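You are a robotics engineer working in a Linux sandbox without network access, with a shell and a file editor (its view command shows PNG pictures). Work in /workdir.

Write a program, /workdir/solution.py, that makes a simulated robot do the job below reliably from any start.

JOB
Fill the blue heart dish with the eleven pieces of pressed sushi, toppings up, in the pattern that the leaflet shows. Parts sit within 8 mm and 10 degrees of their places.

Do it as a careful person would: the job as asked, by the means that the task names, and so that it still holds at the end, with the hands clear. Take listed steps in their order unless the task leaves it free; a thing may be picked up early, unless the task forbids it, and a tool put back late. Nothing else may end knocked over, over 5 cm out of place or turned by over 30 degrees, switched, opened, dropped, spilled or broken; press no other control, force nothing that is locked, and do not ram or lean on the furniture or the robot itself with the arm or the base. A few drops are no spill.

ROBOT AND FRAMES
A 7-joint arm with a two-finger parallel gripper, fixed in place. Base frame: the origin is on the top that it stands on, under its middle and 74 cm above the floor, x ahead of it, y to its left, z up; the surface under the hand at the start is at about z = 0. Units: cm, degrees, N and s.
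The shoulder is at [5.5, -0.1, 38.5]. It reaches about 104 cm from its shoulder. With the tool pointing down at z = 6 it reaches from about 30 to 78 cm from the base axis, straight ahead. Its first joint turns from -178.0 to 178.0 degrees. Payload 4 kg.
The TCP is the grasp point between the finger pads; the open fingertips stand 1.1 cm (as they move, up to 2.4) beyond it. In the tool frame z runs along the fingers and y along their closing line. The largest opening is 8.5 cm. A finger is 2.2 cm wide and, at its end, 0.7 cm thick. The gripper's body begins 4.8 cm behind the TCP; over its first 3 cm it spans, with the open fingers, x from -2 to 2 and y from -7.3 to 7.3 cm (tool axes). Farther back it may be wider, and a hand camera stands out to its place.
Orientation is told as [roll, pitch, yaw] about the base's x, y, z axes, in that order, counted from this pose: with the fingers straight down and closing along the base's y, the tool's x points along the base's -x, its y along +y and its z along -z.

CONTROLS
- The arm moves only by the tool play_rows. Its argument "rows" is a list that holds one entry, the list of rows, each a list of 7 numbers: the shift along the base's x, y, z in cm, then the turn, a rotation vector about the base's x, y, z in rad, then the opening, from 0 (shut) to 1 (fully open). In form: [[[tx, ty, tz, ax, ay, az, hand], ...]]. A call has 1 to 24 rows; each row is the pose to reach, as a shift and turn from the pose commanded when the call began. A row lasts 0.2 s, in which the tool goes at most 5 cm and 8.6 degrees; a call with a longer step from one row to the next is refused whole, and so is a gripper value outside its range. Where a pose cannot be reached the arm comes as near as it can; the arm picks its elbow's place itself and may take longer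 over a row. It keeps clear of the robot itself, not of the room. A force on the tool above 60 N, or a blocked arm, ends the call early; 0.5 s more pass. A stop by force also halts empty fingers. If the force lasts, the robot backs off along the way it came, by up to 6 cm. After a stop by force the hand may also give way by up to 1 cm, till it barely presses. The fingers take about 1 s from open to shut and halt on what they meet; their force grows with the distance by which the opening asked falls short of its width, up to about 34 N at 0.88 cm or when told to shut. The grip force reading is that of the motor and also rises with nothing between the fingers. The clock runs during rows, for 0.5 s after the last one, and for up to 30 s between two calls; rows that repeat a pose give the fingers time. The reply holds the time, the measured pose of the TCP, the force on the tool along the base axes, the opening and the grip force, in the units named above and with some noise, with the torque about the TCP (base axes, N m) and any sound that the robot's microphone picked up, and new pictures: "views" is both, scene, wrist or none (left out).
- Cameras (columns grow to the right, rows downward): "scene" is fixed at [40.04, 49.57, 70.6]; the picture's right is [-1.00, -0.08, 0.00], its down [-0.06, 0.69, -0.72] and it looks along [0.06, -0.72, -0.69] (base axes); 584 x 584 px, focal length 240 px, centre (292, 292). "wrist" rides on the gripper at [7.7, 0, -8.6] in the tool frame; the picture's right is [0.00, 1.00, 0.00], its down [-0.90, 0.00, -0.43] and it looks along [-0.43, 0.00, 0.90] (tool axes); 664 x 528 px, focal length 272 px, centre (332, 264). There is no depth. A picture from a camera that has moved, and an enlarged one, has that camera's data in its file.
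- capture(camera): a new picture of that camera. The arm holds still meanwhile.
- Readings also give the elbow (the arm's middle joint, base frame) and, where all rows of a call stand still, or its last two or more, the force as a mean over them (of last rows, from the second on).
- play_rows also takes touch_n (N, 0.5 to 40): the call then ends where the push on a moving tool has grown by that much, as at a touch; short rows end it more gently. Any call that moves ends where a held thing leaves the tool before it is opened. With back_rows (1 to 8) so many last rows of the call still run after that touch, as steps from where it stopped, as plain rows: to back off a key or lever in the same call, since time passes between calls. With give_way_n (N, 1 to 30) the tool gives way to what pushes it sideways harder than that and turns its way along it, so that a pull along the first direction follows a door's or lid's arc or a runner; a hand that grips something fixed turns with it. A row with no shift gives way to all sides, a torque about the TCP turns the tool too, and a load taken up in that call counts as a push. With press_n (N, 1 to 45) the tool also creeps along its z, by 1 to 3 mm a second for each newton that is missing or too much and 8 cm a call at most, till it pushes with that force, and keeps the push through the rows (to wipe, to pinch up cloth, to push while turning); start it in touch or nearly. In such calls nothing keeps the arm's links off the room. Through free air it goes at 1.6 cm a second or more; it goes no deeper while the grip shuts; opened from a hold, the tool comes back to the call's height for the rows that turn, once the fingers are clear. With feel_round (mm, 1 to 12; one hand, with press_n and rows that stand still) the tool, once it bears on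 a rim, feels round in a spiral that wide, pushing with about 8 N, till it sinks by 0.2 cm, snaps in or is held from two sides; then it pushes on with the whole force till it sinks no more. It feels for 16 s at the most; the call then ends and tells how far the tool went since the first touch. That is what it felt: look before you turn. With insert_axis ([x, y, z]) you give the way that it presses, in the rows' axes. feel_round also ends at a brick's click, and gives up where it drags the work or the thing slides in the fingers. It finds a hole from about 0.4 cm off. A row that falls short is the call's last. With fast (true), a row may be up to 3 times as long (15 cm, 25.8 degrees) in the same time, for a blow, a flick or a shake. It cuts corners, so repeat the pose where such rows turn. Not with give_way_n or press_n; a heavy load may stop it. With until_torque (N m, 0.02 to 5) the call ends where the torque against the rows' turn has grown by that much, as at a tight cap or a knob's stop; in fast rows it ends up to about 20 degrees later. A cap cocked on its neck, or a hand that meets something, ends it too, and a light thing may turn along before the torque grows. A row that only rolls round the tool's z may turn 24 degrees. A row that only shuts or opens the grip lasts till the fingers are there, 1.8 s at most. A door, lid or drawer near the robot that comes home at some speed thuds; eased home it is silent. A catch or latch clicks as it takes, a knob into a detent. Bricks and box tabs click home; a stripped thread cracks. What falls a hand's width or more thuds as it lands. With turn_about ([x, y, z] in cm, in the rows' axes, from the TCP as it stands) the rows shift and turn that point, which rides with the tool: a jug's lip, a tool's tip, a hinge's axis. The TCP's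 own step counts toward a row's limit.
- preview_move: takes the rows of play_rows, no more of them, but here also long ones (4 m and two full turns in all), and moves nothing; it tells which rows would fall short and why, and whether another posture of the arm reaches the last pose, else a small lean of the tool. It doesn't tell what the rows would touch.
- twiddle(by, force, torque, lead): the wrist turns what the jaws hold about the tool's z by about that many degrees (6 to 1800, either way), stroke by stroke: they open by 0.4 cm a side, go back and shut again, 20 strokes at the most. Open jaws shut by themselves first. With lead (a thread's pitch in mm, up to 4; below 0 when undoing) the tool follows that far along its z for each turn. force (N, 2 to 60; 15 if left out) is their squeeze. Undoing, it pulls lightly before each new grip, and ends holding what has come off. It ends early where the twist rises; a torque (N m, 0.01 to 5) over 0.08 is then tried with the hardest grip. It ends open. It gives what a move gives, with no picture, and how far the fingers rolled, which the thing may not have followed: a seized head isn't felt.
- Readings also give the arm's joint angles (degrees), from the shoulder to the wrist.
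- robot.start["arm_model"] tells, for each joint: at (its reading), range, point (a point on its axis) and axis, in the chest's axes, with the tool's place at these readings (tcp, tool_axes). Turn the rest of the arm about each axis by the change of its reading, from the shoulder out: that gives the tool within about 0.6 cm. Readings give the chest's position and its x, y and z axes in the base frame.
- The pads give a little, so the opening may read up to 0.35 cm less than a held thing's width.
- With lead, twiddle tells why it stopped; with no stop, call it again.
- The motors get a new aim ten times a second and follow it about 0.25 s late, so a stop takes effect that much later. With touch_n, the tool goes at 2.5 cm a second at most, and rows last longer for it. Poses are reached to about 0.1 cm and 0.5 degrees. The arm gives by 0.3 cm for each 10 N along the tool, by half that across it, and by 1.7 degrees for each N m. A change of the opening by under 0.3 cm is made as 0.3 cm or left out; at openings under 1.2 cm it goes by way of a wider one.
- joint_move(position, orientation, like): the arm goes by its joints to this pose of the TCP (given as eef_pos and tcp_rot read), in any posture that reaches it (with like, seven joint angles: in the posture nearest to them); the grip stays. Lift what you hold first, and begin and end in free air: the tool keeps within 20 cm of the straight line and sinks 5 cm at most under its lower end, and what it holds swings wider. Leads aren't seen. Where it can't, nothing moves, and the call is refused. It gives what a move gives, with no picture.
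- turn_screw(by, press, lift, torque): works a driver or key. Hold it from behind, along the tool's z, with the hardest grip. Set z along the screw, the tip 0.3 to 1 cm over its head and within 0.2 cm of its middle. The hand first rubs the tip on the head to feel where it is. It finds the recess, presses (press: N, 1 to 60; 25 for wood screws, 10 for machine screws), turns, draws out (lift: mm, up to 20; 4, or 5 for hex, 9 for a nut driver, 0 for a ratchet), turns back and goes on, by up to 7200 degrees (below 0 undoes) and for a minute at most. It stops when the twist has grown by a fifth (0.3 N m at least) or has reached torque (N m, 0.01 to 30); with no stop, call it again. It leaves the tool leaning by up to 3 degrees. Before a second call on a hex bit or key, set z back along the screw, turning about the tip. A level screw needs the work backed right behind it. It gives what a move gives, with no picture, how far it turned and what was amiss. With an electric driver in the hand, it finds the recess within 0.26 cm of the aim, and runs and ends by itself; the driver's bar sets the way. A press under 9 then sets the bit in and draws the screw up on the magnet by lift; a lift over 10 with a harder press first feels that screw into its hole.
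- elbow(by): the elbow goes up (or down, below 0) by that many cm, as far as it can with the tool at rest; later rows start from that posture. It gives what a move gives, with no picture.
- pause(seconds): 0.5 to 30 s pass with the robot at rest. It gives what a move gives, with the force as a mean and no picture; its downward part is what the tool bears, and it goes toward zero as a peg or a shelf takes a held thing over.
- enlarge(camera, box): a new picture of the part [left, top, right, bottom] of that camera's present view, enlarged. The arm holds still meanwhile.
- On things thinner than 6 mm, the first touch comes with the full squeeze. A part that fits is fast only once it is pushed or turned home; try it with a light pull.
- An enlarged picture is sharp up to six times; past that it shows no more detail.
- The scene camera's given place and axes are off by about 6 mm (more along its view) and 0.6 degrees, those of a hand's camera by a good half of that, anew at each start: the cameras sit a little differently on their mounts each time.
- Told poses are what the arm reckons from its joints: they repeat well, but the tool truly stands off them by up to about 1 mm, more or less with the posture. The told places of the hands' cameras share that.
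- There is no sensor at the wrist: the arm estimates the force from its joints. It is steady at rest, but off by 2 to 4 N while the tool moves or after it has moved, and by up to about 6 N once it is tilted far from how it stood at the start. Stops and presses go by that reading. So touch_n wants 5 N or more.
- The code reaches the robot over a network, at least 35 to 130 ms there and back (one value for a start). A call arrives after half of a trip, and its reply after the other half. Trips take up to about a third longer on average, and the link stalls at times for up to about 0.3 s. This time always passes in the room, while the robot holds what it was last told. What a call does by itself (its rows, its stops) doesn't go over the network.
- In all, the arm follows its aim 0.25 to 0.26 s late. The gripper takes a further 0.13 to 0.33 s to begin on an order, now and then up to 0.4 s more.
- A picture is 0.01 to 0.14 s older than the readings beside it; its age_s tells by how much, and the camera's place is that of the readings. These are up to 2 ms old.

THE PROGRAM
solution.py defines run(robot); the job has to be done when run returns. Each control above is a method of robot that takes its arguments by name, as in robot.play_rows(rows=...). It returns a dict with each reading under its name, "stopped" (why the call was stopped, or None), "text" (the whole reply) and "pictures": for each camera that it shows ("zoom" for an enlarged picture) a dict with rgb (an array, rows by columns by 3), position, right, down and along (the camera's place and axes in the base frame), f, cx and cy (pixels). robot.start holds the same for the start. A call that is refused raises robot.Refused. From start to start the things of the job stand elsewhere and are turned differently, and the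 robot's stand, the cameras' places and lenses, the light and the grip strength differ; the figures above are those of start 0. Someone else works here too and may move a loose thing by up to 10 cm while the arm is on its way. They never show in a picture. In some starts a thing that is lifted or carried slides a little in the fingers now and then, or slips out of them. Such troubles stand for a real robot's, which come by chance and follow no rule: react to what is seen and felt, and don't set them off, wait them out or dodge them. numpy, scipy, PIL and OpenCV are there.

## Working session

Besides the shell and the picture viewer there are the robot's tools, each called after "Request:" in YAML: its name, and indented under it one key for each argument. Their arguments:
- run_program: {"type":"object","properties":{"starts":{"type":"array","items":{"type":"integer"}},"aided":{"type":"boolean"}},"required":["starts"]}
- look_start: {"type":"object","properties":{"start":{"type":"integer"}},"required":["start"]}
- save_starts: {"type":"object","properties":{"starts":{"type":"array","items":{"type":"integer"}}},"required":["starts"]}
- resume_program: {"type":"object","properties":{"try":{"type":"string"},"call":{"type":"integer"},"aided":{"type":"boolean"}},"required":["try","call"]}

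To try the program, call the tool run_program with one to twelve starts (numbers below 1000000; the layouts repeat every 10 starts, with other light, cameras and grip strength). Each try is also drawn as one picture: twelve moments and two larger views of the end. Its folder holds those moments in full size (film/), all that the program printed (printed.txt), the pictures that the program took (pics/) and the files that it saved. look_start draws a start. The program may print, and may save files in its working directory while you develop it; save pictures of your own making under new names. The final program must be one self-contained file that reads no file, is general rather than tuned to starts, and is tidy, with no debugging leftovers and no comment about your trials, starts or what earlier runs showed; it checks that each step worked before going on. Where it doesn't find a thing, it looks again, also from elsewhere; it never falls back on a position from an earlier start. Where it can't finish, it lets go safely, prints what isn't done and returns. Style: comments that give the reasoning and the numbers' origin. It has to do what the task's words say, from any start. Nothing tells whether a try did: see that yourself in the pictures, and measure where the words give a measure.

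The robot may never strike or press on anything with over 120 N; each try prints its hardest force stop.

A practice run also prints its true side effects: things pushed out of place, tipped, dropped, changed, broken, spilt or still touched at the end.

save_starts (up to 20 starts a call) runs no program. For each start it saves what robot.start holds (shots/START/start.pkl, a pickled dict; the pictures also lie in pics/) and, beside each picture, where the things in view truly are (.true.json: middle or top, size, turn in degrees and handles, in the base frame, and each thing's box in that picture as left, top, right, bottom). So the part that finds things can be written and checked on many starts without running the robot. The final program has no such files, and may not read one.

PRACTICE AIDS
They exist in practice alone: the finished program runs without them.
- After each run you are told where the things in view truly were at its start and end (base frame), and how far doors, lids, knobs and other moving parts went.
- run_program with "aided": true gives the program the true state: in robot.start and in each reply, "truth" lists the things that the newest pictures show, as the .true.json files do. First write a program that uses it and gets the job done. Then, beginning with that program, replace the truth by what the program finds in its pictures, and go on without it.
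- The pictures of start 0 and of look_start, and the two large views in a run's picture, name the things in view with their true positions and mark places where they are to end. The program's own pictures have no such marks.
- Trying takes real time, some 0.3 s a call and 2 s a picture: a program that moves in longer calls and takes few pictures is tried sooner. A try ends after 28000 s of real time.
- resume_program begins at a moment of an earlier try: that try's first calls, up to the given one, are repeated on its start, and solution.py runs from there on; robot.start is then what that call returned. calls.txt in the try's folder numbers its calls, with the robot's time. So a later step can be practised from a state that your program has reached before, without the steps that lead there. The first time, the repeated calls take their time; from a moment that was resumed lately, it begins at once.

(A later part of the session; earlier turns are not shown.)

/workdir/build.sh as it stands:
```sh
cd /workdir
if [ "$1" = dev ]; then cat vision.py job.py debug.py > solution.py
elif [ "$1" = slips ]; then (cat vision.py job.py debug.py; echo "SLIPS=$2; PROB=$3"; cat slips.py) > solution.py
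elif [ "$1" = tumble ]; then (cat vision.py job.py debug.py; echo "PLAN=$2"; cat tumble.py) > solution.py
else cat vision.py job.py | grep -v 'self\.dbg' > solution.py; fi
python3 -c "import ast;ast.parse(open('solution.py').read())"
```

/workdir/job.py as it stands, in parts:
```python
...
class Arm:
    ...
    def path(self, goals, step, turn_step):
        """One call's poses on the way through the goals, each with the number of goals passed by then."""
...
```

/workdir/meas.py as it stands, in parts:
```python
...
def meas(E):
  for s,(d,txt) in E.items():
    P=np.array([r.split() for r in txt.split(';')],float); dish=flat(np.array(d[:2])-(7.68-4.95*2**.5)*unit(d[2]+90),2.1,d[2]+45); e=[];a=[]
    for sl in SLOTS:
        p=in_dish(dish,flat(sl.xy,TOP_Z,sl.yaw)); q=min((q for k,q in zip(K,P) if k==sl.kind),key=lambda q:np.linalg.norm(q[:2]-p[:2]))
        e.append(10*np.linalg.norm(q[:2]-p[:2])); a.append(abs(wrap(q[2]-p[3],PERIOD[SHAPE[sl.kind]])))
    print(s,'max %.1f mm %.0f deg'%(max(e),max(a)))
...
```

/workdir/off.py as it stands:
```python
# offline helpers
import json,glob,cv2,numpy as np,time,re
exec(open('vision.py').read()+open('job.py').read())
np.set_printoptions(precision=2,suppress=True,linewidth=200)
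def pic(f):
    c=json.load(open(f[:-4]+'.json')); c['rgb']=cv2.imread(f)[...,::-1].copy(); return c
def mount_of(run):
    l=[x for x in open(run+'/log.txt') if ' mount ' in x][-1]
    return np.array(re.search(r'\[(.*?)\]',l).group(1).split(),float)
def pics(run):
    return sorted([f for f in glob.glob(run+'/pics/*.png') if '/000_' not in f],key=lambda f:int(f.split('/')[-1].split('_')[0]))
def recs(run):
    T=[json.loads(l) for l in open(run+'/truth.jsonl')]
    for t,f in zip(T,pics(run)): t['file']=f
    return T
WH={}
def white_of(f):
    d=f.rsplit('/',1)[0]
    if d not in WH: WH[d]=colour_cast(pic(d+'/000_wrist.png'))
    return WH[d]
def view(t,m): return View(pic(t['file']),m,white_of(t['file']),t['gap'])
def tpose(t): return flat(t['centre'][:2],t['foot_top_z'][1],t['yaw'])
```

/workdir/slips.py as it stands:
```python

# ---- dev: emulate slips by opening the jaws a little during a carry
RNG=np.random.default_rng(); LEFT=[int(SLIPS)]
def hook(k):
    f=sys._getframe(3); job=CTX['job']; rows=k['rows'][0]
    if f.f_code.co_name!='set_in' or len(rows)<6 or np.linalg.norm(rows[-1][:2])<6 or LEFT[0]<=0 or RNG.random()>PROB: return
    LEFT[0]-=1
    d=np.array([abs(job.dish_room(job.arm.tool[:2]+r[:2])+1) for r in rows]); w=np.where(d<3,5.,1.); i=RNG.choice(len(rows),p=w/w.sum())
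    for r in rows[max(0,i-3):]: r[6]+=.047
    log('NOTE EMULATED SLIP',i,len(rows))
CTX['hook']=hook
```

```bash
cd /workdir; for s in 500 502 409 308 133; do echo "== $s"; grep -E "NOTE|STOP|VERDICT|LOST|MOVED|GONE|NONE" runs/064_start$s/log.txt | cut -c1-200; grep look_again runs/064_start$s/log.txt | awk 'NR%2==0' | sed 's/.*look_again//' | cut -c1-70 | tr '\n' '|' ; echo; done; echo == 200; grep -E "NOTE|STOP|VERDICT|LOST|MOVED|GONE|NONE" runs/064_start200/log.txt | cut -c1-220
```

```text
== 500
 86.2 #53 look_again salmon z 7.5 NOTE REJECT q [0.84]
104.4 #73   STOP stopped in row 6: the held thing left the tool; the commanded pose is  [36.81, -6.08, 4.59] 4.36 0.4
125.8 #94   STOP stopped in row 13: the held thing left the tool; the commanded pose is [35.41, -12.59, 7.89] 4.36 0.2
334.5 #303 VERDICT ok 2.1/1 3.1/6 3.1/1 2.3/0 2.0/0 1.6/1 0.4/0 1.0/0 0.8/-2 0.9/0 1.2/1
 salmon z 5.5 [-0.03 -0.   -0.01  0.02] q [0.81]| salmon z 7.7 [-0.15 -0.28  0.06 -1.4 ] q [0.67]| tuna z 7.5 [ 0.   -0.04  0.04 -0.22] q [0.95]| tuna z 7.6 [ 0.06  0.02  0.   -0.38] q [0.94]| cucumber z 7.6 [ 0.   -0.   -0.07 -0.07] q [0.91]| cucumber z 7.4 [ 0.02 -0.03 -0.01  0.35] q [0.95]| radish z 8.0 [ 0.05 -0.07  0.06 -0.17] q [0.8]| nori z 7.8 [0.01 0.02 0.11 0.31] q [0.92]| egg z 7.9 [ 0.05  0.02  0.12 -0.17] q [0.95]| egg z 8.1 [ 0.03  0.    0.03 -0.27] q [0.92]| radish z 8.0 [ 0.08 -0.04  0.03 -0.07] q [0.83]|
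== 502
152.3 #111   STOP stopped in row 1: the held thing left the tool; the commanded pose is  [19.37, -33.11, 3.59] 4.41 0.1
339.0 #300 VERDICT ok 2.8/2 1.5/0 2.0/2 0.1/1 2.0/0 1.5/0 0.9/0 0.4/1 1.7/1 0.6/0 1.5/1
 salmon z 5.4 [0.01 0.01 0.   0.12] q [0.88]| salmon z 5.5 [ 0.   -0.09  0.07 -0.47] q [0.64]| tuna z 5.4 [-0.04 -0.    0.03  0.06] q [0.95]| tuna z 5.5 [-0.01  0.   -0.02 -0.08] q [0.93]| cucumber z 5.6 [-0.03 -0.02 -0.03  0.08] q [0.89]| cucumber z 5.5 [-0.   -0.02  0.02 -0.03] q [0.92]| radish z 5.6 [-0.06  0.04 -0.   -0.07] q [0.88]| nori z 5.5 [ 0.08  0.02  0.08 -0.09] q [0.85]| egg z 5.7 [-0.05  0.07 -0.04 -0.04] q [0.91]| egg z 5.6 [ 0.02  0.05  0.05 -0.08] q [0.93]| radish z 5.6 [ 0.02 -0.05  0.01 -0.08] q [0.84]|
== 409
357.0 #297 VERDICT ok 2.8/2 1.8/1 1.6/1 2.4/1 1.2/1 0.7/0 1.2/0 1.4/1 1.4/-1 0.8/0 1.5/0
 salmon z 5.4 [ 0.05  0.    0.01 -0.11] q [0.91]| salmon z 5.5 [-0.03  0.02  0.03  0.77] q [0.81]| tuna z 5.5 [-0.02 -0.    0.   -0.04] q [0.94]| tuna z 5.4 [ 0.01 -0.   -0.    0.07] q [0.95]| cucumber z 5.7 [-0.01  0.    0.03 -0.01] q [0.94]| cucumber z 5.6 [ 0.01 -0.01 -0.    0.01] q [0.95]| radish z 5.7 [ 0.03 -0.02  0.07  0.15] q [0.89]| nori z 5.5 [-0.01  0.03  0.07  0.02] q [0.91]| egg z 5.7 [ 0.03 -0.07  0.05 -0.04] q [0.93]| egg z 5.6 [0.04 0.02 0.05 0.12] q [0.95]| radish z 5.7 [0.02 0.   0.02 0.07] q [0.86]|
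== 308
191.5 #134   STOP stopped in row 1: the held thing left the tool; the commanded pose is  [52.05, 22.36, 4.31] 4.43 0.6
366.1 #316 VERDICT ok 1.8/1 1.8/1 0.7/0 2.2/2 1.4/0 0.1/0 0.6/-3 0.5/1 1.5/2 1.0/0 1.6/1
 salmon z 5.4 [-0.01  0.04  0.03  0.05] q [0.83]| salmon z 5.5 [-0.1  -0.25  0.13 -0.44] q [0.61]| tuna z 5.5 [-0.01  0.03 -0.02 -0.08] q [0.93]| tuna z 5.4 [ 0.01 -0.04  0.    0.03] q [0.94]| cucumber z 5.6 [ 0.04 -0.01  0.   -0.03] q [0.93]| cucumber z 5.6 [-0.01  0.    0.01  0.01] q [0.93]| radish z 5.7 [-0.02 -0.02  0.   -0.08] q [0.86]| nori z 5.5 [ 0.05  0.07  0.09 -0.11] q [0.86]| egg z 5.7 [-0.    0.   -0.03  0.27] q [0.9]| egg z 5.6 [ 0.03  0.04  0.04 -0.02] q [0.92]| radish z 5.6 [0.05 0.05 0.06 0.02] q [0.91]|
== 133
166.9 #113   STOP stopped in row 1: the held thing left the tool; the commanded pose is  [52.85, 23.24, 3.56] 5.36 0.1
362.9 #299 VERDICT ok 1.3/1 1.1/1 1.3/0 1.5/0 1.8/0 1.7/0 0.8/0 0.4/0 0.5/0 0.6/0 1.4/1
 salmon z 5.4 [ 0.03 -0.    0.03 -0.06] q [0.89]| salmon z 5.5 [-0.05 -0.15  0.09 -1.18] q [0.69]| tuna z 5.5 [0.05 0.02 0.03 0.08] q [0.9]| tuna z 5.4 [ 0.01 -0.02  0.    0.04] q [0.94]| cucumber z 5.6 [ 0.   -0.03  0.06 -0.05] q [0.95]| cucumber z 5.6 [ 0.   -0.03  0.02 -0.04] q [0.94]| radish z 5.6 [ 0.03  0.03  0.08 -0.15] q [0.92]| nori z 5.6 [0.   0.02 0.05 0.01] q [0.94]| egg z 5.6 [0.05 0.03 0.08 0.12] q [0.94]| egg z 5.7 [0.02 0.   0.01 0.12] q [0.93]| radish z 5.7 [ 0.02 -0.03  0.04 -0.27] q [0.9]|
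== 200
153.4 #57 spot salmon 2 NONE []
153.4 #57 look_again salmon z 7.3 NOTE REJECT q []
239.9 #141   STOP stopped in row 1: the held thing left the tool; the commanded pose is  [10.52, -41.21, 3.62] 4.4 0.2
240.6 #142   STOP stopped in row 1: the held thing left the tool; the commanded pose is  [10.53, -41.2, 3.62] 4.4 0.9
346.9 #238 is_down NOTE NOT DOWN q0.58 rice -1.00 weak [0.09 0.78 0.79]
346.9 #238 fill NOTE failure 1 last q0.58
366.5 #252 NOTE locate [26.68 -7.58  2.7 ] merit 0.19 tilt 8 radish [26.4, -7.2, 2.0] err [-0.22  0.05  0.32] tilt 0
366.5 #252 hunt NOTE radish [ 26.25  -7.08   3.2  -74.72   0.     0.  ] tilt 0 ['0.77']
479.0 #336 spot radish 10.5 NONE []
493.9 #348 NOTE locate [58.66  4.58  2.7 ] merit 0.50 tilt 8 radish [58.8, 4.4, 1.6] err [-0.16 -0.04  0.03] tilt 0
493.9 #348 hunt NOTE radish [ 58.69   4.5    2.65 142.73   0.     0.  ] tilt 0 ['0.79']
512.5 #355 spot radish 10.5 NONE [0.29]
530.2 #367 NOTE locate [58.61  4.7   2.7 ] merit 0.42 tilt 8 radish [58.8, 4.4, 1.6] err [-0.18 -0.04  0.  ] tilt 0
530.2 #367 hunt NOTE radish [ 58.69   4.5    2.65 142.54   0.     0.  ] tilt 0 ['0.72']
567.3 #378 NOTE relay pick True [ 58.58   4.59   3.06 -37.46  -5.     0.  ] gap 2.95 -> 2.96 1.3 N
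570.4 #380 NOTE set_down [54.72  0.64  3.61  0.73 -5.    0.  ]
578.5 #386 relay NOTE done radish True
599.5 #400 NOTE locate [54.84  1.09  2.7 ] merit 0.54 tilt 2 radish [55.0, 0.8, 1.6] err [-0.1   0.04  0.01] tilt 0
599.5 #400 hunt NOTE radish [ 54.94   0.83   2.66 -89.77   0.     0.  ] tilt 0 ['0.79']
641.5 #430 VERDICT ok 2.6/1 1.5/0 1.1/3 1.1/1 2.0/0 0.7/0 0.7/0 1.2/0 1.7/1 1.0/0 1.8/0
```

```bash
cd /workdir && bash build.sh && diff solution_060.py solution.py; awk 'length>120' solution.py | wc -l; grep -n -i "truth\|dbg\|open(" solution.py; python3 -m pyflakes solution.py 2>/dev/null; cp solution.py solution_065.py
```

```text
1131a1132,1140
>     def look_again(self, kind, pose):
>         """A loose piece's pose from close by, or None if it is not where it was."""
>         view = self.arm.look(pose[:3], 5)
>         found = self.spot(view, kind, pose, 2)
>         if found is None or np.linalg.norm(found[:2] - pose[:2]) > 0.4:
>             return None
>         self.learn_colours(view, kind, found)
>         return found
> 
1133,1134c1142,1143
<         """Comes to rest just over a piece. Someone may be moving it, so it has to show at the same
<         place from further up and from there. Returns its pose and the grasp, or None."""
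---
>         """Comes to rest with the tips just over a piece. Someone may be moving it, so it has to show at the
>         same place from further up, from close by, and from there. Returns its pose and the grasp, or None."""
1137c1146
<         for _ in range(6):
---
>         for attempt in range(6):
1149,1152c1158,1164
<             view = arm.look(pose[:3], 5)
<             closer = self.spot(view, kind, pose, 2)
<             if closer is not None and np.linalg.norm(closer[:2] - pose[:2]) < 0.4:
<                 self.learn_colours(view, kind, closer)
---
>             closer = self.look_again(kind, pose)
>             if closer is None:
>                 continue
>             if not arm.go(drawn_back(tool_for(shape, closer, *grasp[1:4]), grasp.depth + 0.5), step=2):
>                 return None
>             # A tip that comes down on a piece may dent it. Only if the fingers keep hiding it must touch decide.
>             if attempt > 2 or self.look_again(kind, closer) is not None:
1156,1160c1168,1170
<     def pick(self, shape, tool, width, rise, spare):
<         """Goes down from rise over a pose, or to within spare of it, and closes until the motor feels the piece."""
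<         arm = self.arm
<         if not arm.go(drawn_back(tool, rise), step=2):
<             return False
---
>     def pick(self, shape, tool, width, spare):
>         """Goes down to a pose, or to within spare of it, and closes until the motor feels the piece."""
>         arm, above = self.arm, self.arm.tool
1170c1180
<         arm.go(drawn_back(arm.tool, rise), step=2)
---
>         arm.go(above, step=2)
1263c1273
<         if self.pick(shape, tool, HOLD[shape].width, grasp.depth + 0.5, grasp.depth - 0.6) \
---
>         if self.pick(shape, tool, HOLD[shape].width, grasp.depth - 0.6) \
1393c1403
<         if self.pick(SHAPE[kind], grip, width, 3, 0.5):
---
>         if arm.go(drawn_back(grip, 3), step=2) and self.pick(SHAPE[kind], grip, width, 0.5):
0
```

Request:
run_program:
  starts: [610,611,612,613,614,615,616,617,618,619]

```text
start 610: the program ran to its end; ended at 339 s after 293 calls; force stops 0; side effects: none; picture: runs/065_start610/film.png
truly, at the start (base frame, cm): heart dish middle [31.1, -9.9, 1.1], turned -120.0 degrees; salmon sushi fan middle [51.5, -3.1, 1.6], turned -125.0 degrees; salmon sushi fan middle [7.8, -23.4, 1.6], turned -58.0 degrees; tuna sushi fan middle [10.5, -42.2, 1.6], turned -138.0 degrees; tuna sushi fan middle [47.8, 15.4, 1.6], turned -40.0 degrees; cucumber sushi bar middle [46.0, 3.5, 1.6], turned -131.0 degrees; cucumber sushi bar middle [1.1, -31.6, 1.6], turned -52.0 degrees; radish sushi square middle [58.8, 4.5, 1.6], turned -127.0 degrees; radish sushi square middle [18.2, -35.2, 1.6], turned -144.0 degrees; egg sushi square middle [40.1, 8.4, 1.6], turned -145.0 degrees; egg sushi square middle [12.5, -29.7, 1.6], turned -126.0 degrees; nori sushi square middle [53.5, 10.2, 1.6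], turned -132.0 degrees; sushi heart leaflet middle [47.1, -32.4, 13.3], turned -136.0 degrees; brown sushi tray middle [9.0, -32.6, 0.7], turned -138.0 degrees
truly, at the end (base frame, cm): heart dish middle [31.1, -9.9, 1.1], turned -120.0 degrees; salmon sushi fan middle [30.1, -17.6, 2.0], turned -164.0 degrees; salmon sushi fan middle [37.0, -5.4, 2.0], turned 15.0 degrees; tuna sushi fan middle [34.9, -16.2, 2.0], turned -74.0 degrees; tuna sushi fan middle [38.4, -10.0, 2.0], turned -74.0 degrees; cucumber sushi bar middle [27.8, -12.2, 2.0], turned 105.0 degrees; cucumber sushi bar middle [31.1, -5.9, 2.0], turned 15.0 degrees; radish sushi square middle [26.4, -7.2, 2.0], turned -75.0 degrees; radish sushi square middle [34.7, -12.1, 2.0], turned -75.0 degrees; egg sushi square middle [31.4, -12.8, 2.0], turned -166.0 degrees; egg sushi square middle [33.7, -8.7, 2.0], turned -75.0 degrees; nori sushi square middle [30.6, -9.6, 2.0], turned -165.0 degrees; sushi heart leaflet middle [47.1, -32.4, 13.3], turned -136.0 degrees; steel sushi tray middle [49.4, 6.4, 0.7], turned -135.0 degrees; brown sushi tray middle [9.0, -32.6, 0.7], turned -138.0 degrees
All eleven pieces are in place.

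start 611: the program ran to its end; ended at 559 s after 412 calls; force stops 0; side effects: none; picture: runs/065_start611/film.png
truly, at the start (base frame, cm): heart dish middle [34.6, 1.5, 1.1], turned -138.0 degrees; salmon sushi fan middle [57.3, 5.2, 1.6], turned -126.0 degrees; salmon sushi fan middle [13.6, -16.1, 1.6], turned -49.0 degrees; tuna sushi fan middle [19.0, -34.3, 1.6], turned -129.0 degrees; tuna sushi fan middle [53.8, 23.8, 1.6], turned -41.0 degrees; cucumber sushi bar middle [51.9, 11.9, 1.6], turned -132.0 degrees; cucumber sushi bar middle [8.1, -25.2, 1.6], turned -43.0 degrees; radish sushi square middle [64.6, 12.7, 1.6], turned -128.0 degrees; radish sushi square middle [25.6, -26.3, 1.6], turned -135.0 degrees; egg sushi square middle [46.0, 16.9, 1.6], turned -146.0 degrees; egg sushi square middle [19.2, -21.7, 1.6], turned -117.0 degrees; nori sushi square middle [59.4, 18.5, 1.6], turned -133.0 degrees; sushi heart leaflet middle [57.8, -20.6, 13.3], turned -135.0 degrees; steel sushi tray middle [55.3, 14.8, 0.7], turned -136.0 degrees
truly, at the end (base frame, cm): heart dish middle [34.6, 1.5, 1.1], turned -138.0 degrees; salmon sushi fan middle [31.4, -5.4, 2.0], turned 178.0 degrees; salmon sushi fan middle [41.9, 4.0, 2.0], turned -4.0 degrees; tuna sushi fan middle [36.3, -5.6, 2.0], turned -94.0 degrees; tuna sushi fan middle [41.6, -0.9, 2.0], turned -93.0 degrees; cucumber sushi bar middle [30.8, 0.5, 2.0], turned -93.0 degrees; cucumber sushi bar middle [36.2, 5.3, 2.0], turned -2.0 degrees; radish sushi square middle [31.1, 5.5, 2.0], turned 178.0 degrees; radish sushi square middle [37.5, -1.5, 2.0], turned -92.0 degrees; egg sushi square middle [37.6, 1.9, 2.0], turned 176.0 degrees; egg sushi square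 middle [34.0, -1.3, 2.0], turned -94.0 degrees; nori sushi square middle [34.3, 2.0, 2.0], turned 177.0 degrees; steel sushi tray middle [55.3, 14.8, 0.7], turned -136.0 degrees; brown sushi tray middle [16.1, -25.0, 0.7], turned -129.0 degrees; sushi heart leaflet middle [57.8, -20.6, 13.3], turned -135.0 degrees
All eleven pieces are in place.

start 612: the program ran to its end; ended at 354 s after 293 calls; force stops 0; side effects: none; picture: runs/065_start612/film.png
truly, at the start (base frame, cm): heart dish middle [33.8, -6.7, 1.1], turned -128.0 degrees; salmon sushi fan middle [58.1, 4.0, 1.6], turned -123.0 degrees; salmon sushi fan middle [16.6, -15.1, 1.6], turned -57.0 degrees; tuna sushi fan middle [19.4, -34.0, 1.6], turned -137.0 degrees; tuna sushi fan middle [53.7, 22.4, 1.6], turned -38.0 degrees; cucumber sushi bar middle [52.4, 10.4, 1.6], turned -129.0 degrees; cucumber sushi bar middle [9.9, -23.4, 1.6], turned -51.0 degrees; radish sushi square middle [65.1, 11.9, 1.6], turned -125.0 degrees; radish sushi square middle [27.0, -26.9, 1.6], turned -143.0 degrees; egg sushi square middle [46.3, 15.1, 1.6], turned -143.0 degrees; egg sushi square middle [21.3, -21.5, 1.6], turned -125.0 degrees; nori sushi square middle [59.5, 17.4, 1.6], turned -130.0 degrees; steel sushi tray middle [55.7, 13.5, 0.7], turned -133.0 degrees; sushi heart leaflet middle [57.6, -21.4, 13.3], turned -134.0 degrees; napkin middle [68.4, 31.4, 2.3], its own corners [[67.9, 29.7, 0.1], [76.0, 26.1, 0.2], [65.6, 36.9, 5.3], [64.8, 41.1, 0.1]], 15% lying open
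truly, at the end (base frame, cm): heart dish middle [33.8, -6.7, 1.1], turned -128.0 degrees; salmon sushi fan middle [31.8, -14.1, 2.0], turned -173.0 degrees; salmon sushi fan middle [40.5, -3.0, 2.0], turned 7.0 degrees; tuna sushi fan middle [41.0, -7.9, 2.0], turned -83.0 degrees; tuna sushi fan middle [36.8, -13.4, 2.0], turned -83.0 degrees; cucumber sushi bar middle [34.7, -2.7, 2.0], turned -173.0 degrees; cucumber sushi bar middle [30.1, -8.4, 2.0], turned -83.0 degrees; radish sushi square middle [29.6, -3.4, 2.0], turned -173.0 degrees; radish sushi square middle [37.0, -9.2, 2.0], turned -83.0 degrees; egg sushi square middle [33.7, -9.7, 2.0], turned -173.0 degrees; egg sushi square middle [36.5, -5.8, 2.0], turned -83.0 degrees; nori sushi square middle [33.1, -6.5, 2.0], turned -174.0 degrees; brown sushi tray middle [17.8, -24.3, 0.7], turned -137.0 degrees; sushi heart leaflet middle [57.6, -21.4, 13.3], turned -134.0 degrees; steel sushi tray middle [55.7, 13.5, 0.7], turned -133.0 degrees
All eleven pieces are in place.

start 613: the program ran to its end; ended at 354 s after 299 calls; force stops 0; side effects: none; picture: runs/065_start613/film.png
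truly, at the start (base frame, cm): heart dish middle [34.4, -5.0, 1.1], turned -141.0 degrees; salmon sushi fan middle [55.7, 4.5, 1.6], turned -130.0 degrees; salmon sushi fan middle [14.3, -16.1, 1.6], turned -54.0 degrees; tuna sushi fan middle [18.2, -34.7, 1.6], turned -134.0 degrees; tuna sushi fan middle [53.7, 23.3, 1.6], turned -45.0 degrees; cucumber sushi bar middle [50.8, 11.6, 1.6], turned -136.0 degrees; cucumber sushi bar middle [8.1, -24.7, 1.6], turned -48.0 degrees; radish sushi square middle [63.6, 11.5, 1.6], turned -132.0 degrees; radish sushi square middle [25.4, -27.3, 1.6], turned -140.0 degrees; egg sushi square middle [45.4, 17.0, 1.6], turned -150.0 degrees; egg sushi square middle [19.4, -22.1, 1.6], turned -122.0 degrees; nori sushi square middle [58.8, 17.7, 1.6], turned -137.0 degrees; sushi heart leaflet middle [58.6, -20.4, 13.3], turned -136.0 degrees
truly, at the end (base frame, cm): heart dish middle [34.4, -5.0, 1.1], turned -141.0 degrees; salmon sushi fan middle [30.8, -11.8, 2.0], turned 175.0 degrees; salmon sushi fan middle [41.6, -2.7, 2.0], turned -5.0 degrees; tuna sushi fan middle [41.2, -7.8, 2.0], turned -95.0 degrees; tuna sushi fan middle [35.8, -12.1, 2.0], turned -96.0 degrees; cucumber sushi bar middle [30.4, -5.9, 2.0], turned 84.0 degrees; cucumber sushi bar middle [35.9, -1.3, 2.0], turned -6.0 degrees; radish sushi square middle [36.9, -8.1, 2.0], turned 173.0 degrees; radish sushi square middle [31.0, -0.8, 2.0], turned -95.0 degrees; egg sushi square middle [37.4, -4.9, 2.0], turned 173.0 degrees; egg sushi square middle [33.4, -7.8, 2.0], turned -8.0 degrees; nori sushi square middle [34.1, -4.5, 2.0], turned 174.0 degrees; brown sushi tray middle [16.1, -25.2, 0.7], turned -134.0 degrees; sushi heart leaflet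 middle [58.6, -20.4, 13.3], turned -136.0 degrees; steel sushi tray middle [54.5, 14.3, 0.7], turned -140.0 degrees
All eleven pieces are in place.

start 614: the program ran to its end; ended at 351 s after 302 calls; force stops 0; side effects: none; picture: runs/065_start614/film.png
truly, at the start (base frame, cm): heart dish middle [37.5, -6.1, 1.1], turned -112.0 degrees; salmon sushi fan middle [56.5, 4.5, 1.6], turned -127.0 degrees; salmon sushi fan middle [16.7, -14.5, 1.6], turned -52.0 degrees; tuna sushi fan middle [21.1, -33.0, 1.6], turned -132.0 degrees; tuna sushi fan middle [53.6, 23.1, 1.6], turned -42.0 degrees; cucumber sushi bar middle [51.3, 11.3, 1.6], turned -133.0 degrees; cucumber sushi bar middle [10.8, -23.3, 1.6], turned -46.0 degrees; radish sushi square middle [64.1, 11.7, 1.6], turned -129.0 degrees; radish sushi square middle [28.2, -25.3, 1.6], turned -138.0 degrees; egg sushi square middle [45.6, 16.5, 1.6], turned -147.0 degrees; egg sushi square middle [22.0, -20.4, 1.6], turned -120.0 degrees; nori sushi square middle [59.0, 17.7, 1.6], turned -134.0 degrees; sushi heart leaflet middle [55.1, -22.5, 13.3], turned -135.0 degrees; brown sushi tray middle [18.7, -23.5, 0.7], turned -132.0 degrees
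truly, at the end (base frame, cm): heart dish middle [37.5, -6.1, 1.1], turned -112.0 degrees; salmon sushi fan middle [37.6, -13.8, 2.0], turned -156.0 degrees; salmon sushi fan middle [42.7, -0.6, 2.0], turned 24.0 degrees; tuna sushi fan middle [42.2, -11.7, 2.0], turned -66.0 degrees; tuna sushi fan middle [44.9, -5.2, 2.0], turned -67.0 degrees; cucumber sushi bar middle [34.5, -8.8, 2.0], turned 114.0 degrees; cucumber sushi bar middle [37.3, -2.2, 2.0], turned 23.0 degrees; radish sushi square middle [32.5, -4.2, 2.0], turned -157.0 degrees; radish sushi square middle [41.5, -7.6, 2.0], turned -69.0 degrees; egg sushi square middle [40.0, -4.6, 2.0], turned -158.0 degrees; egg sushi square middle [38.4, -9.0, 2.0], turned -65.0 degrees; nori sushi square middle [37.1, -6.0, 2.0], turned -158.0 degrees; sushi heart leaflet middle [55.1, -22.5, 13.3], turned -135.0 degrees; brown sushi tray middle [18.7, -23.5, 0.7], turned -132.0 degrees; steel sushi tray middle [54.8, 14.1, 0.7], turned -137.0 degrees
All eleven pieces are in place.

start 615: the program ran to its end; ended at 420 s after 337 calls; force stops 0; side effects: none; picture: runs/065_start615/film.png
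truly, at the start (base frame, cm): heart dish middle [35.1, -8.5, 1.1], turned -131.0 degrees; salmon sushi fan middle [56.3, 4.2, 1.6], turned -128.0 degrees; salmon sushi fan middle [16.2, -15.7, 1.6], turned -56.0 degrees; tuna sushi fan middle [19.6, -34.4, 1.6], turned -136.0 degrees; tuna sushi fan middle [53.6, 22.9, 1.6], turned -43.0 degrees; cucumber sushi bar middle [51.2, 11.1, 1.6], turned -134.0 degrees; cucumber sushi bar middle [9.8, -24.2, 1.6], turned -50.0 degrees; radish sushi square middle [64.0, 11.4, 1.6], turned -130.0 degrees; radish sushi square middle [27.0, -27.1, 1.6], turned -142.0 degrees; egg sushi square middle [45.6, 16.3, 1.6], turned -148.0 degrees; egg sushi square middle [21.1, -21.9, 1.6], turned -124.0 degrees; nori sushi square middle [59.0, 17.4, 1.6], turned -135.0 degrees; sushi heart leaflet middle [55.1, -22.5, 13.3], turned -135.0 degrees; steel sushi tray middle [54.8, 13.9, 0.7], turned -138.0 degrees
truly, at the end (base frame, cm): heart dish middle [35.1, -8.5, 1.1], turned -131.0 degrees; salmon sushi fan middle [32.6, -15.8, 2.0], turned -175.0 degrees; salmon sushi fan middle [41.9, -5.1, 2.0], turned 4.0 degrees; tuna sushi fan middle [37.6, -15.4, 2.0], turned -84.0 degrees; tuna sushi fan middle [42.3, -10.0, 2.0], turned -84.0 degrees; cucumber sushi bar middle [36.1, -4.5, 2.0], turned -176.0 degrees; cucumber sushi bar middle [31.3, -10.0, 2.0], turned -86.0 degrees; radish sushi square middle [30.9, -5.1, 2.0], turned -174.0 degrees; radish sushi square middle [38.3, -11.1, 2.0], turned -87.0 degrees; egg sushi square middle [34.8, -11.4, 2.0], turned -177.0 degrees; egg sushi square middle [37.9, -7.9, 2.0], turned -86.0 degrees; nori sushi square middle [34.6, -8.0, 2.0], turned -176.0 degrees; brown sushi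 tray middle [17.7, -24.8, 0.7], turned -136.0 degrees; sushi heart leaflet middle [55.1, -22.5, 13.3], turned -135.0 degrees; steel sushi tray middle [54.8, 13.9, 0.7], turned -138.0 degrees
All eleven pieces are in place.

start 616: the program ran to its end; ended at 328 s after 289 calls; force stops 0; side effects: none; picture: runs/065_start616/film.png
truly, at the start (base frame, cm): heart dish middle [32.7, -5.2, 1.1], turned -131.0 degrees; salmon sushi fan middle [57.1, 4.4, 1.6], turned -127.0 degrees; salmon sushi fan middle [15.0, -16.1, 1.6], turned -56.0 degrees; tuna sushi fan middle [18.1, -34.8, 1.6], turned -136.0 degrees; tuna sushi fan middle [54.1, 23.0, 1.6], turned -42.0 degrees; cucumber sushi bar middle [51.9, 11.2, 1.6], turned -133.0 degrees; cucumber sushi bar middle [8.4, -24.4, 1.6], turned -50.0 degrees; radish sushi square middle [64.6, 11.7, 1.6], turned -129.0 degrees; radish sushi square middle [25.6, -27.7, 1.6], turned -142.0 degrees; egg sushi square middle [46.1, 16.3, 1.6], turned -147.0 degrees; egg sushi square middle [19.8, -22.3, 1.6], turned -124.0 degrees; nori sushi square middle [59.5, 17.6, 1.6], turned -134.0 degrees; brown sushi tray middle [16.3, -25.2, 0.7], turned -136.0 degrees; sushi heart leaflet middle [56.7, -21.2, 13.3], turned -136.0 degrees
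truly, at the end (base frame, cm): heart dish middle [32.7, -5.2, 1.1], turned -131.0 degrees; salmon sushi fan middle [30.2, -12.4, 2.0], turned -176.0 degrees; salmon sushi fan middle [39.4, -1.8, 2.0], turned 4.0 degrees; tuna sushi fan middle [35.1, -12.1, 2.0], turned -85.0 degrees; tuna sushi fan middle [39.9, -6.7, 2.0], turned -86.0 degrees; cucumber sushi bar middle [33.7, -1.2, 2.0], turned -177.0 degrees; cucumber sushi bar middle [29.1, -6.6, 2.0], turned -86.0 degrees; radish sushi square middle [35.7, -7.8, 2.0], turned -176.0 degrees; radish sushi square middle [28.7, -1.6, 2.0], turned -85.0 degrees; egg sushi square middle [32.5, -8.1, 2.0], turned -175.0 degrees; egg sushi square middle [35.5, -4.5, 2.0], turned -85.0 degrees; nori sushi square middle [32.3, -4.7, 2.0], turned -177.0 degrees; brown sushi tray middle [16.3, -25.2, 0.7], turned -136.0 degrees; sushi heart leaflet middle [56.7, -21.2, 13.3], turned -136.0 degrees; steel sushi tray middle [55.4, 14.0, 0.7], turned -137.0 degrees
All eleven pieces are in place.

start 617: the program ran to its end; ended at 329 s after 289 calls; force stops 0; side effects: none; picture: runs/065_start617/film.png
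truly, at the start (base frame, cm): heart dish middle [35.9, -4.5, 1.1], turned -135.0 degrees; salmon sushi fan middle [56.0, 5.1, 1.6], turned -131.0 degrees; salmon sushi fan middle [13.0, -16.6, 1.6], turned -48.0 degrees; tuna sushi fan middle [18.8, -34.7, 1.6], turned -128.0 degrees; tuna sushi fan middle [54.2, 23.9, 1.6], turned -46.0 degrees; cucumber sushi bar middle [51.2, 12.2, 1.6], turned -137.0 degrees; cucumber sushi bar middle [7.8, -25.9, 1.6], turned -42.0 degrees; radish sushi square middle [64.0, 11.9, 1.6], turned -133.0 degrees; radish sushi square middle [25.2, -26.6, 1.6], turned -134.0 degrees; egg sushi square middle [45.8, 17.7, 1.6], turned -151.0 degrees; egg sushi square middle [18.7, -22.1, 1.6], turned -116.0 degrees; nori sushi square middle [59.2, 18.1, 1.6], turned -138.0 degrees; sushi heart leaflet middle [55.5, -23.1, 13.3], turned -134.0 degrees; steel sushi tray middle [54.9, 14.8, 0.7], turned -141.0 degrees; napkin middle [68.4, 31.4, 2.3], its own corners [[67.9, 29.7, 0.1], [76.0, 26.1, 0.2], [65.6, 36.9, 5.3], [64.8, 41.1, 0.1]], 15% lying open
truly, at the end (base frame, cm): heart dish middle [35.9, -4.5, 1.1], turned -135.0 degrees; salmon sushi fan middle [33.0, -11.6, 2.0], turned -179.0 degrees; salmon sushi fan middle [42.8, -1.5, 2.0], turned 0.0 degrees; tuna sushi fan middle [42.9, -6.6, 2.0], turned -92.0 degrees; tuna sushi fan middle [38.0, -11.5, 2.0], turned -89.0 degrees; cucumber sushi bar middle [32.1, -5.9, 2.0], turned 91.0 degrees; cucumber sushi bar middle [37.1, -0.7, 2.0], turned 0.0 degrees; radish sushi square middle [32.1, -0.7, 2.0], turned -179.0 degrees; radish sushi square middle [38.7, -7.4, 2.0], turned -89.0 degrees; egg sushi square middle [35.4, -7.4, 2.0], turned 180.0 degrees; egg sushi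 square middle [38.6, -4.0, 2.0], turned -91.0 degrees; nori sushi square middle [35.4, -4.0, 2.0], turned 179.0 degrees; sushi heart leaflet middle [55.5, -23.1, 13.3], turned -134.0 degrees; brown sushi tray middle [15.7, -25.5, 0.7], turned -128.0 degrees; steel sushi tray middle [54.9, 14.8, 0.7], turned -141.0 degrees
All eleven pieces are in place.

start 618: the program ran to its end; ended at 348 s after 289 calls; force stops 0; side effects: none; picture: runs/065_start618/film.png
truly, at the start (base frame, cm): heart dish middle [35.8, -5.2, 1.1], turned -163.0 degrees; salmon sushi fan middle [55.9, 4.1, 1.6], turned -127.0 degrees; salmon sushi fan middle [15.7, -16.3, 1.6], turned -57.0 degrees; tuna sushi fan middle [18.7, -35.1, 1.6], turned -137.0 degrees; tuna sushi fan middle [52.8, 22.7, 1.6], turned -42.0 degrees; cucumber sushi bar middle [50.6, 10.9, 1.6], turned -133.0 degrees; cucumber sushi bar middle [9.1, -24.7, 1.6], turned -51.0 degrees; radish sushi square middle [63.4, 11.4, 1.6], turned -129.0 degrees; radish sushi square middle [26.3, -28.0, 1.6], turned -143.0 degrees; egg sushi square middle [44.9, 16.0, 1.6], turned -147.0 degrees; egg sushi square middle [20.5, -22.6, 1.6], turned -125.0 degrees; nori sushi square middle [58.3, 17.3, 1.6], turned -134.0 degrees; sushi heart leaflet middle [59.0, -21.7, 13.3], turned -135.0 degrees; steel sushi tray middle [54.1, 13.7, 0.7], turned -137.0 degrees
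truly, at the end (base frame, cm): heart dish middle [35.8, -5.2, 1.1], turned -163.0 degrees; salmon sushi fan middle [29.9, -10.1, 2.0], turned 152.0 degrees; salmon sushi fan middle [43.4, -5.7, 2.0], turned -25.0 degrees; tuna sushi fan middle [41.1, -10.3, 2.0], turned -117.0 degrees; tuna sushi fan middle [34.4, -12.3, 2.0], turned -117.0 degrees; cucumber sushi bar middle [38.7, -2.3, 2.0], turned 152.0 degrees; cucumber sushi bar middle [31.8, -4.5, 2.0], turned 62.0 degrees; radish sushi square middle [34.2, 0.0, 2.0], turned 153.0 degrees; radish sushi square middle [36.9, -9.0, 2.0], turned -118.0 degrees; egg sushi square middle [38.6, -6.1, 2.0], turned 150.0 degrees; egg sushi square middle [33.9, -7.5, 2.0], turned -117.0 degrees; nori sushi square middle [35.7, -4.5, 2.0], turned 150.0 degrees; brown sushi tray middle [17.0, -25.5, 0.7], turned -137.0 degrees; sushi heart leaflet middle [59.0, -21.7, 13.3], turned -135.0 degrees; steel sushi tray middle [54.1, 13.7, 0.7], turned -137.0 degrees
All eleven pieces are in place.

start 619: the program ran to its end; ended at 331 s after 295 calls; force stops 0; side effects: none; picture: runs/065_start619/film.png
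truly, at the start (base frame, cm): heart dish middle [37.2, -5.1, 1.1], turned -130.0 degrees; salmon sushi fan middle [56.3, 4.3, 1.6], turned -130.0 degrees; salmon sushi fan middle [14.8, -15.5, 1.6], turned -56.0 degrees; tuna sushi fan middle [18.0, -34.2, 1.6], turned -136.0 degrees; tuna sushi fan middle [54.2, 23.1, 1.6], turned -45.0 degrees; cucumber sushi bar middle [51.4, 11.3, 1.6], turned -136.0 degrees; cucumber sushi bar middle [8.3, -23.9, 1.6], turned -50.0 degrees; radish sushi square middle [64.2, 11.3, 1.6], turned -132.0 degrees; radish sushi square middle [25.5, -27.1, 1.6], turned -142.0 degrees; egg sushi square middle [45.9, 16.8, 1.6], turned -150.0 degrees; egg sushi square middle [19.7, -21.7, 1.6], turned -124.0 degrees; nori sushi square middle [59.4, 17.4, 1.6], turned -137.0 degrees; sushi heart leaflet middle [55.6, -23.5, 13.3], turned -136.0 degrees; steel sushi tray middle [55.0, 14.0, 0.7], turned -140.0 degrees
truly, at the end (base frame, cm): heart dish middle [37.2, -5.1, 1.1], turned -130.0 degrees; salmon sushi fan middle [35.0, -12.4, 2.0], turned -174.0 degrees; salmon sushi fan middle [43.9, -1.4, 2.0], turned 6.0 degrees; tuna sushi fan middle [44.4, -6.5, 2.0], turned -84.0 degrees; tuna sushi fan middle [40.0, -11.9, 2.0], turned -85.0 degrees; cucumber sushi bar middle [38.2, -1.2, 2.0], turned -175.0 degrees; cucumber sushi bar middle [33.5, -6.8, 2.0], turned -85.0 degrees; radish sushi square middle [33.2, -1.6, 2.0], turned -175.0 degrees; radish sushi square middle [40.3, -7.7, 2.0], turned -86.0 degrees; egg sushi square middle [37.0, -7.9, 2.0], turned -175.0 degrees; egg sushi square middle [40.0, -4.4, 2.0], turned -85.0 degrees; nori sushi square middle [36.8, -4.7, 2.0], turned -175.0 degrees; sushi heart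 leaflet middle [55.6, -23.5, 13.3], turned -136.0 degrees; brown sushi tray middle [16.2, -24.6, 0.7], turned -136.0 degrees; steel sushi tray middle [55.0, 14.0, 0.7], turned -140.0 degrees
All eleven pieces are in place.
```

```bash
cd /workdir && cat > /tmp/meas65.py <<'EOF'
src=open('/workdir/meas.py').read()
exec(src[:src.rindex('meas(E)')])
E={610:((31.1,-9.9,-120),"30.1 -17.6 -164;37.0 -5.4 15;34.9 -16.2 -74;38.4 -10.0 -74;27.8 -12.2 105;31.1 -5.9 15;26.4 -7.2 -75;34.7 -12.1 -75;31.4 -12.8 -166;33.7 -8.7 -75;30.6 -9.6 -165"),
611:((34.6,1.5,-138),"31.4 -5.4 178;41.9 4.0 -4;36.3 -5.6 -94;41.6 -0.9 -93;30.8 0.5 -93;36.2 5.3 -2;31.1 5.5 178;37.5 -1.5 -92;37.6 1.9 176;34.0 -1.3 -94;34.3 2.0 177"),
612:((33.8,-6.7,-128),"31.8 -14.1 -173;40.5 -3.0 7;41.0 -7.9 -83;36.8 -13.4 -83;34.7 -2.7 -173;30.1 -8.4 -83;29.6 -3.4 -173;37.0 -9.2 -83;33.7 -9.7 -173;36.5 -5.8 -83;33.1 -6.5 -174"),
613:((34.4,-5.0,-141),"30.8 -11.8 175;41.6 -2.7 -5;41.2 -7.8 -95;35.8 -12.1 -96;30.4 -5.9 84;35.9 -1.3 -6;36.9 -8.1 173;31.0 -0.8 -95;37.4 -4.9 173;33.4 -7.8 -8;34.1 -4.5 174"),
614:((37.5,-6.1,-112),"37.6 -13.8 -156;42.7 -0.6 24;42.2 -11.7 -66;44.9 -5.2 -67;34.5 -8.8 114;37.3 -2.2 23;32.5 -4.2 -157;41.5 -7.6 -69;40.0 -4.6 -158;38.4 -9.0 -65;37.1 -6.0 -158"),
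615:((35.1,-8.5,-131),"32.6 -15.8 -175;41.9 -5.1 4;37.6 -15.4 -84;42.3 -10.0 -84;36.1 -4.5 -176;31.3 -10.0 -86;30.9 -5.1 -174;38.3 -11.1 -87;34.8 -11.4 -177;37.9 -7.9 -86;34.6 -8.0 -176"),
616:((32.7,-5.2,-131),"30.2 -12.4 -176;39.4 -1.8 4;35.1 -12.1 -85;39.9 -6.7 -86;33.7 -1.2 -177;29.1 -6.6 -86;35.7 -7.8 -176;28.7 -1.6 -85;32.5 -8.1 -175;35.5 -4.5 -85;32.3 -4.7 -177"),
617:((35.9,-4.5,-135),"33.0 -11.6 -179;42.8 -1.5 0;42.9 -6.6 -92;38.0 -11.5 -89;32.1 -5.9 91;37.1 -0.7 0;32.1 -0.7 -179;38.7 -7.4 -89;35.4 -7.4 180;38.6 -4.0 -91;35.4 -4.0 179"),
618:((35.8,-5.2,-163),"29.9 -10.1 152;43.4 -5.7 -25;41.1 -10.3 -117;34.4 -12.3 -117;38.7 -2.3 152;31.8 -4.5 62;34.2 0.0 153;36.9 -9.0 -118;38.6 -6.1 150;33.9 -7.5 -117;35.7 -4.5 150"),
619:((37.2,-5.1,-130),"35.0 -12.4 -174;43.9 -1.4 6;44.4 -6.5 -84;40.0 -11.9 -85;38.2 -1.2 -175;33.5 -6.8 -85;33.2 -1.6 -175;40.3 -7.7 -86;37.0 -7.9 -175;40.0 -4.4 -85;36.8 -4.7 -175")}
meas(E)
EOF
python3 /tmp/meas65.py; for s in 610 611 612 613 614 615 616 617 618 619; do echo "== $s"; awk '{printf "%s", ($4=="play_rows"?"r":($4=="capture"?"C":($4=="enlarge"?"Z":($4=="preview_move"?"p":($4=="pause"?"_":"J")))))}' runs/065_start$s/calls.txt | sed 's/prCrZrZrr__rrZCrrZCrrZrZ/ [ok] /g'; echo; done
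```

```text
610 max 2.6 mm 1 deg
611 max 2.5 mm 1 deg
612 max 2.7 mm 1 deg
613 max 2.3 mm 2 deg
614 max 3.0 mm 2 deg
615 max 2.0 mm 2 deg
616 max 1.8 mm 1 deg
617 max 2.3 mm 2 deg
618 max 2.0 mm 3 deg
619 max 2.5 mm 1 deg
== 610
rCrCrCrZrZrZrZrJZrCrCrCrCrC [ok]  [ok]  [ok] prCrZrZrr__rrrZCrrZCrrZrZ [ok]  [ok]  [ok]  [ok]  [ok]  [ok]  [ok] r
== 611
rCrCrZrZrZrZrZrCrCrCrCrC [ok]  [ok] prCrZrZrr__rrZ__rZrZrZrZrZrZrZrZrZrZrZrJZrZprrrrrrrZrZrZrZrZrZrZprrrr__rrJrrrrrrrZrZrZrZrZrZrZprrrrrrrZrZrZrZrZrZrZpprZ [ok] prCrZrZrr__rr__rrZCrrZCrrZrZ [ok]  [ok]  [ok]  [ok]  [ok]  [ok]  [ok] r
== 612
rCrCrCrZrZrZrZrZrCrCrCrCrC [ok]  [ok]  [ok]  [ok] prCrZrZrr__rrZCrrZCrrZrJJZ [ok]  [ok]  [ok]  [ok]  [ok]  [ok] r
== 613
rCrCrZrZrZrZrZrCrCrCrCrC [ok]  [ok] prJCrZrZrr__rrZCrrZCrrZrZ [ok]  [ok]  [ok]  [ok]  [ok] prCrZprCprJCrZrZrr__rrZCrrZCrrZrZ [ok]  [ok] r
== 614
rCrCrCrZrZrZrZrJZrCrCrCrCrCrJC [ok]  [ok]  [ok] prCrZrZrrr__rrZCrrZCrrZrZ [ok] prCrZrZrrr__rr__rrZCrrZCrrZrZ [ok]  [ok]  [ok]  [ok] prJCrZrZrr__rrZCrrZCrrZrZr
== 615
rCrJCrCrZrZrZrZrZrCrC [ok]  [ok] prJCrZprCrZrZrZrZrZrZprrrrrrrZrZrZrZrZrZrZpprZprCrZrZrr__rrrZCrrZCrrZrZ [ok] prCrZrZrrr__rrZCrrZCrrZrJJZ [ok]  [ok] prJCrZrZrr__rrZCrrZCrrZrZ [ok]  [ok]  [ok] r
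== 616
rCrCrCrCrZrZrZrZrJZrC [ok]  [ok]  [ok] prCrZrZrr__rrrZCrrZCrrZrZ [ok]  [ok]  [ok]  [ok]  [ok]  [ok] rZ [ok] r
== 617
rCrCrZrZrZrZrZrCrCrCrCrC [ok]  [ok]  [ok]  [ok]  [ok]  [ok]  [ok]  [ok]  [ok]  [ok]  [ok] r
== 618
rCrCrZrZrZrZrZrCrCrCrCrC [ok]  [ok]  [ok]  [ok]  [ok]  [ok]  [ok]  [ok]  [ok]  [ok]  [ok] r
== 619
rCrCrZrZrZrZrZrCrCrCrCrC [ok]  [ok]  [ok] prCrZrZrrr__rrZCrrZCrrZrZprCrZrZrrr__rr__rrZCrrZCrrZrZ [ok]  [ok]  [ok]  [ok]  [ok]  [ok] r
```

View /workdir/runs/065_start611/film.png

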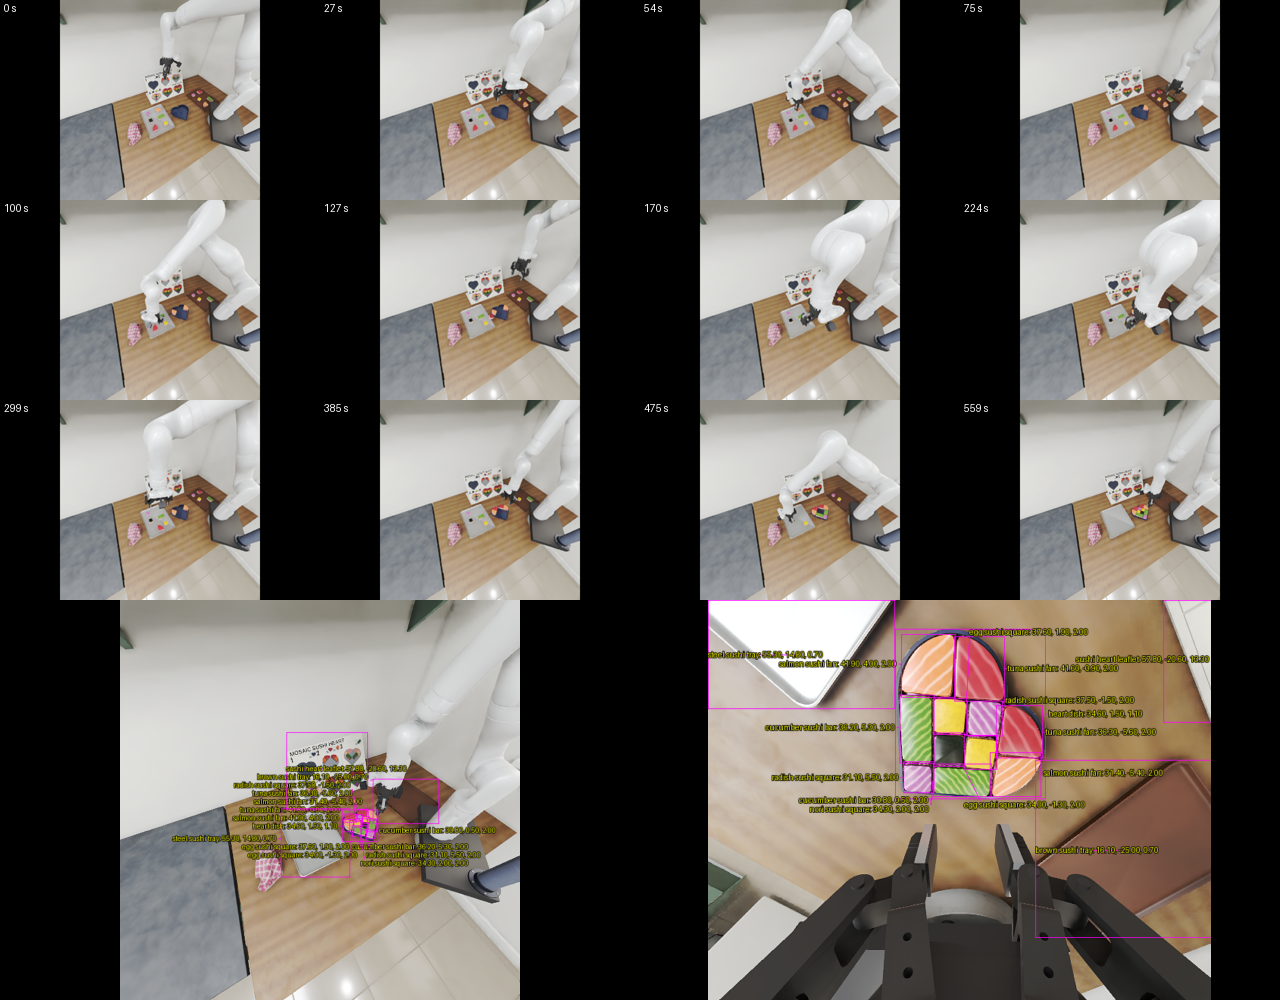

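```bash
cd /workdir && cat > /tmp/m65.py <<'EOF'
from PIL import Image, ImageDraw
import glob, os
def pics(start):
    calls=[l.split() for l in open(f'runs/065_start{start}/calls.txt')]
    n=[int(c[0]) for c in calls if c[3] in('capture','enlarge')]
    f=[p for p in sorted(glob.glob(f'runs/065_start{start}/pics/*.png')) if not os.path.basename(p).startswith('000')]
    print(start,len(n),len(f))
    return list(zip(n,f))
def sheet(start, lo, hi, out, keep=None):
    P=[(n,f) for n,f in pics(start) if lo<=n<=hi]
    if keep: P=[P[k] for k in keep if k<len(P)]
    W=300; H=250; C=6
    im=Image.new('RGB',(W*C,H*((len(P)+C-1)//C)))
    for k,(n,f) in enumerate(P):
        p=Image.open(f).convert('RGB'); p.thumbnail((W,H))
        ImageDraw.Draw(p).text((4,4),f'{start} call {n}',fill=(0,255,255))
        im.paste(p,(W*(k%C),H*(k//C)))
    im.save(out)
sheet(611,73,205,'/tmp/s611.png')
sheet(615,68,135,'/tmp/s615.png')
EOF
python3 /tmp/m65.py
```

```text
611 150 150
615 126 126
```

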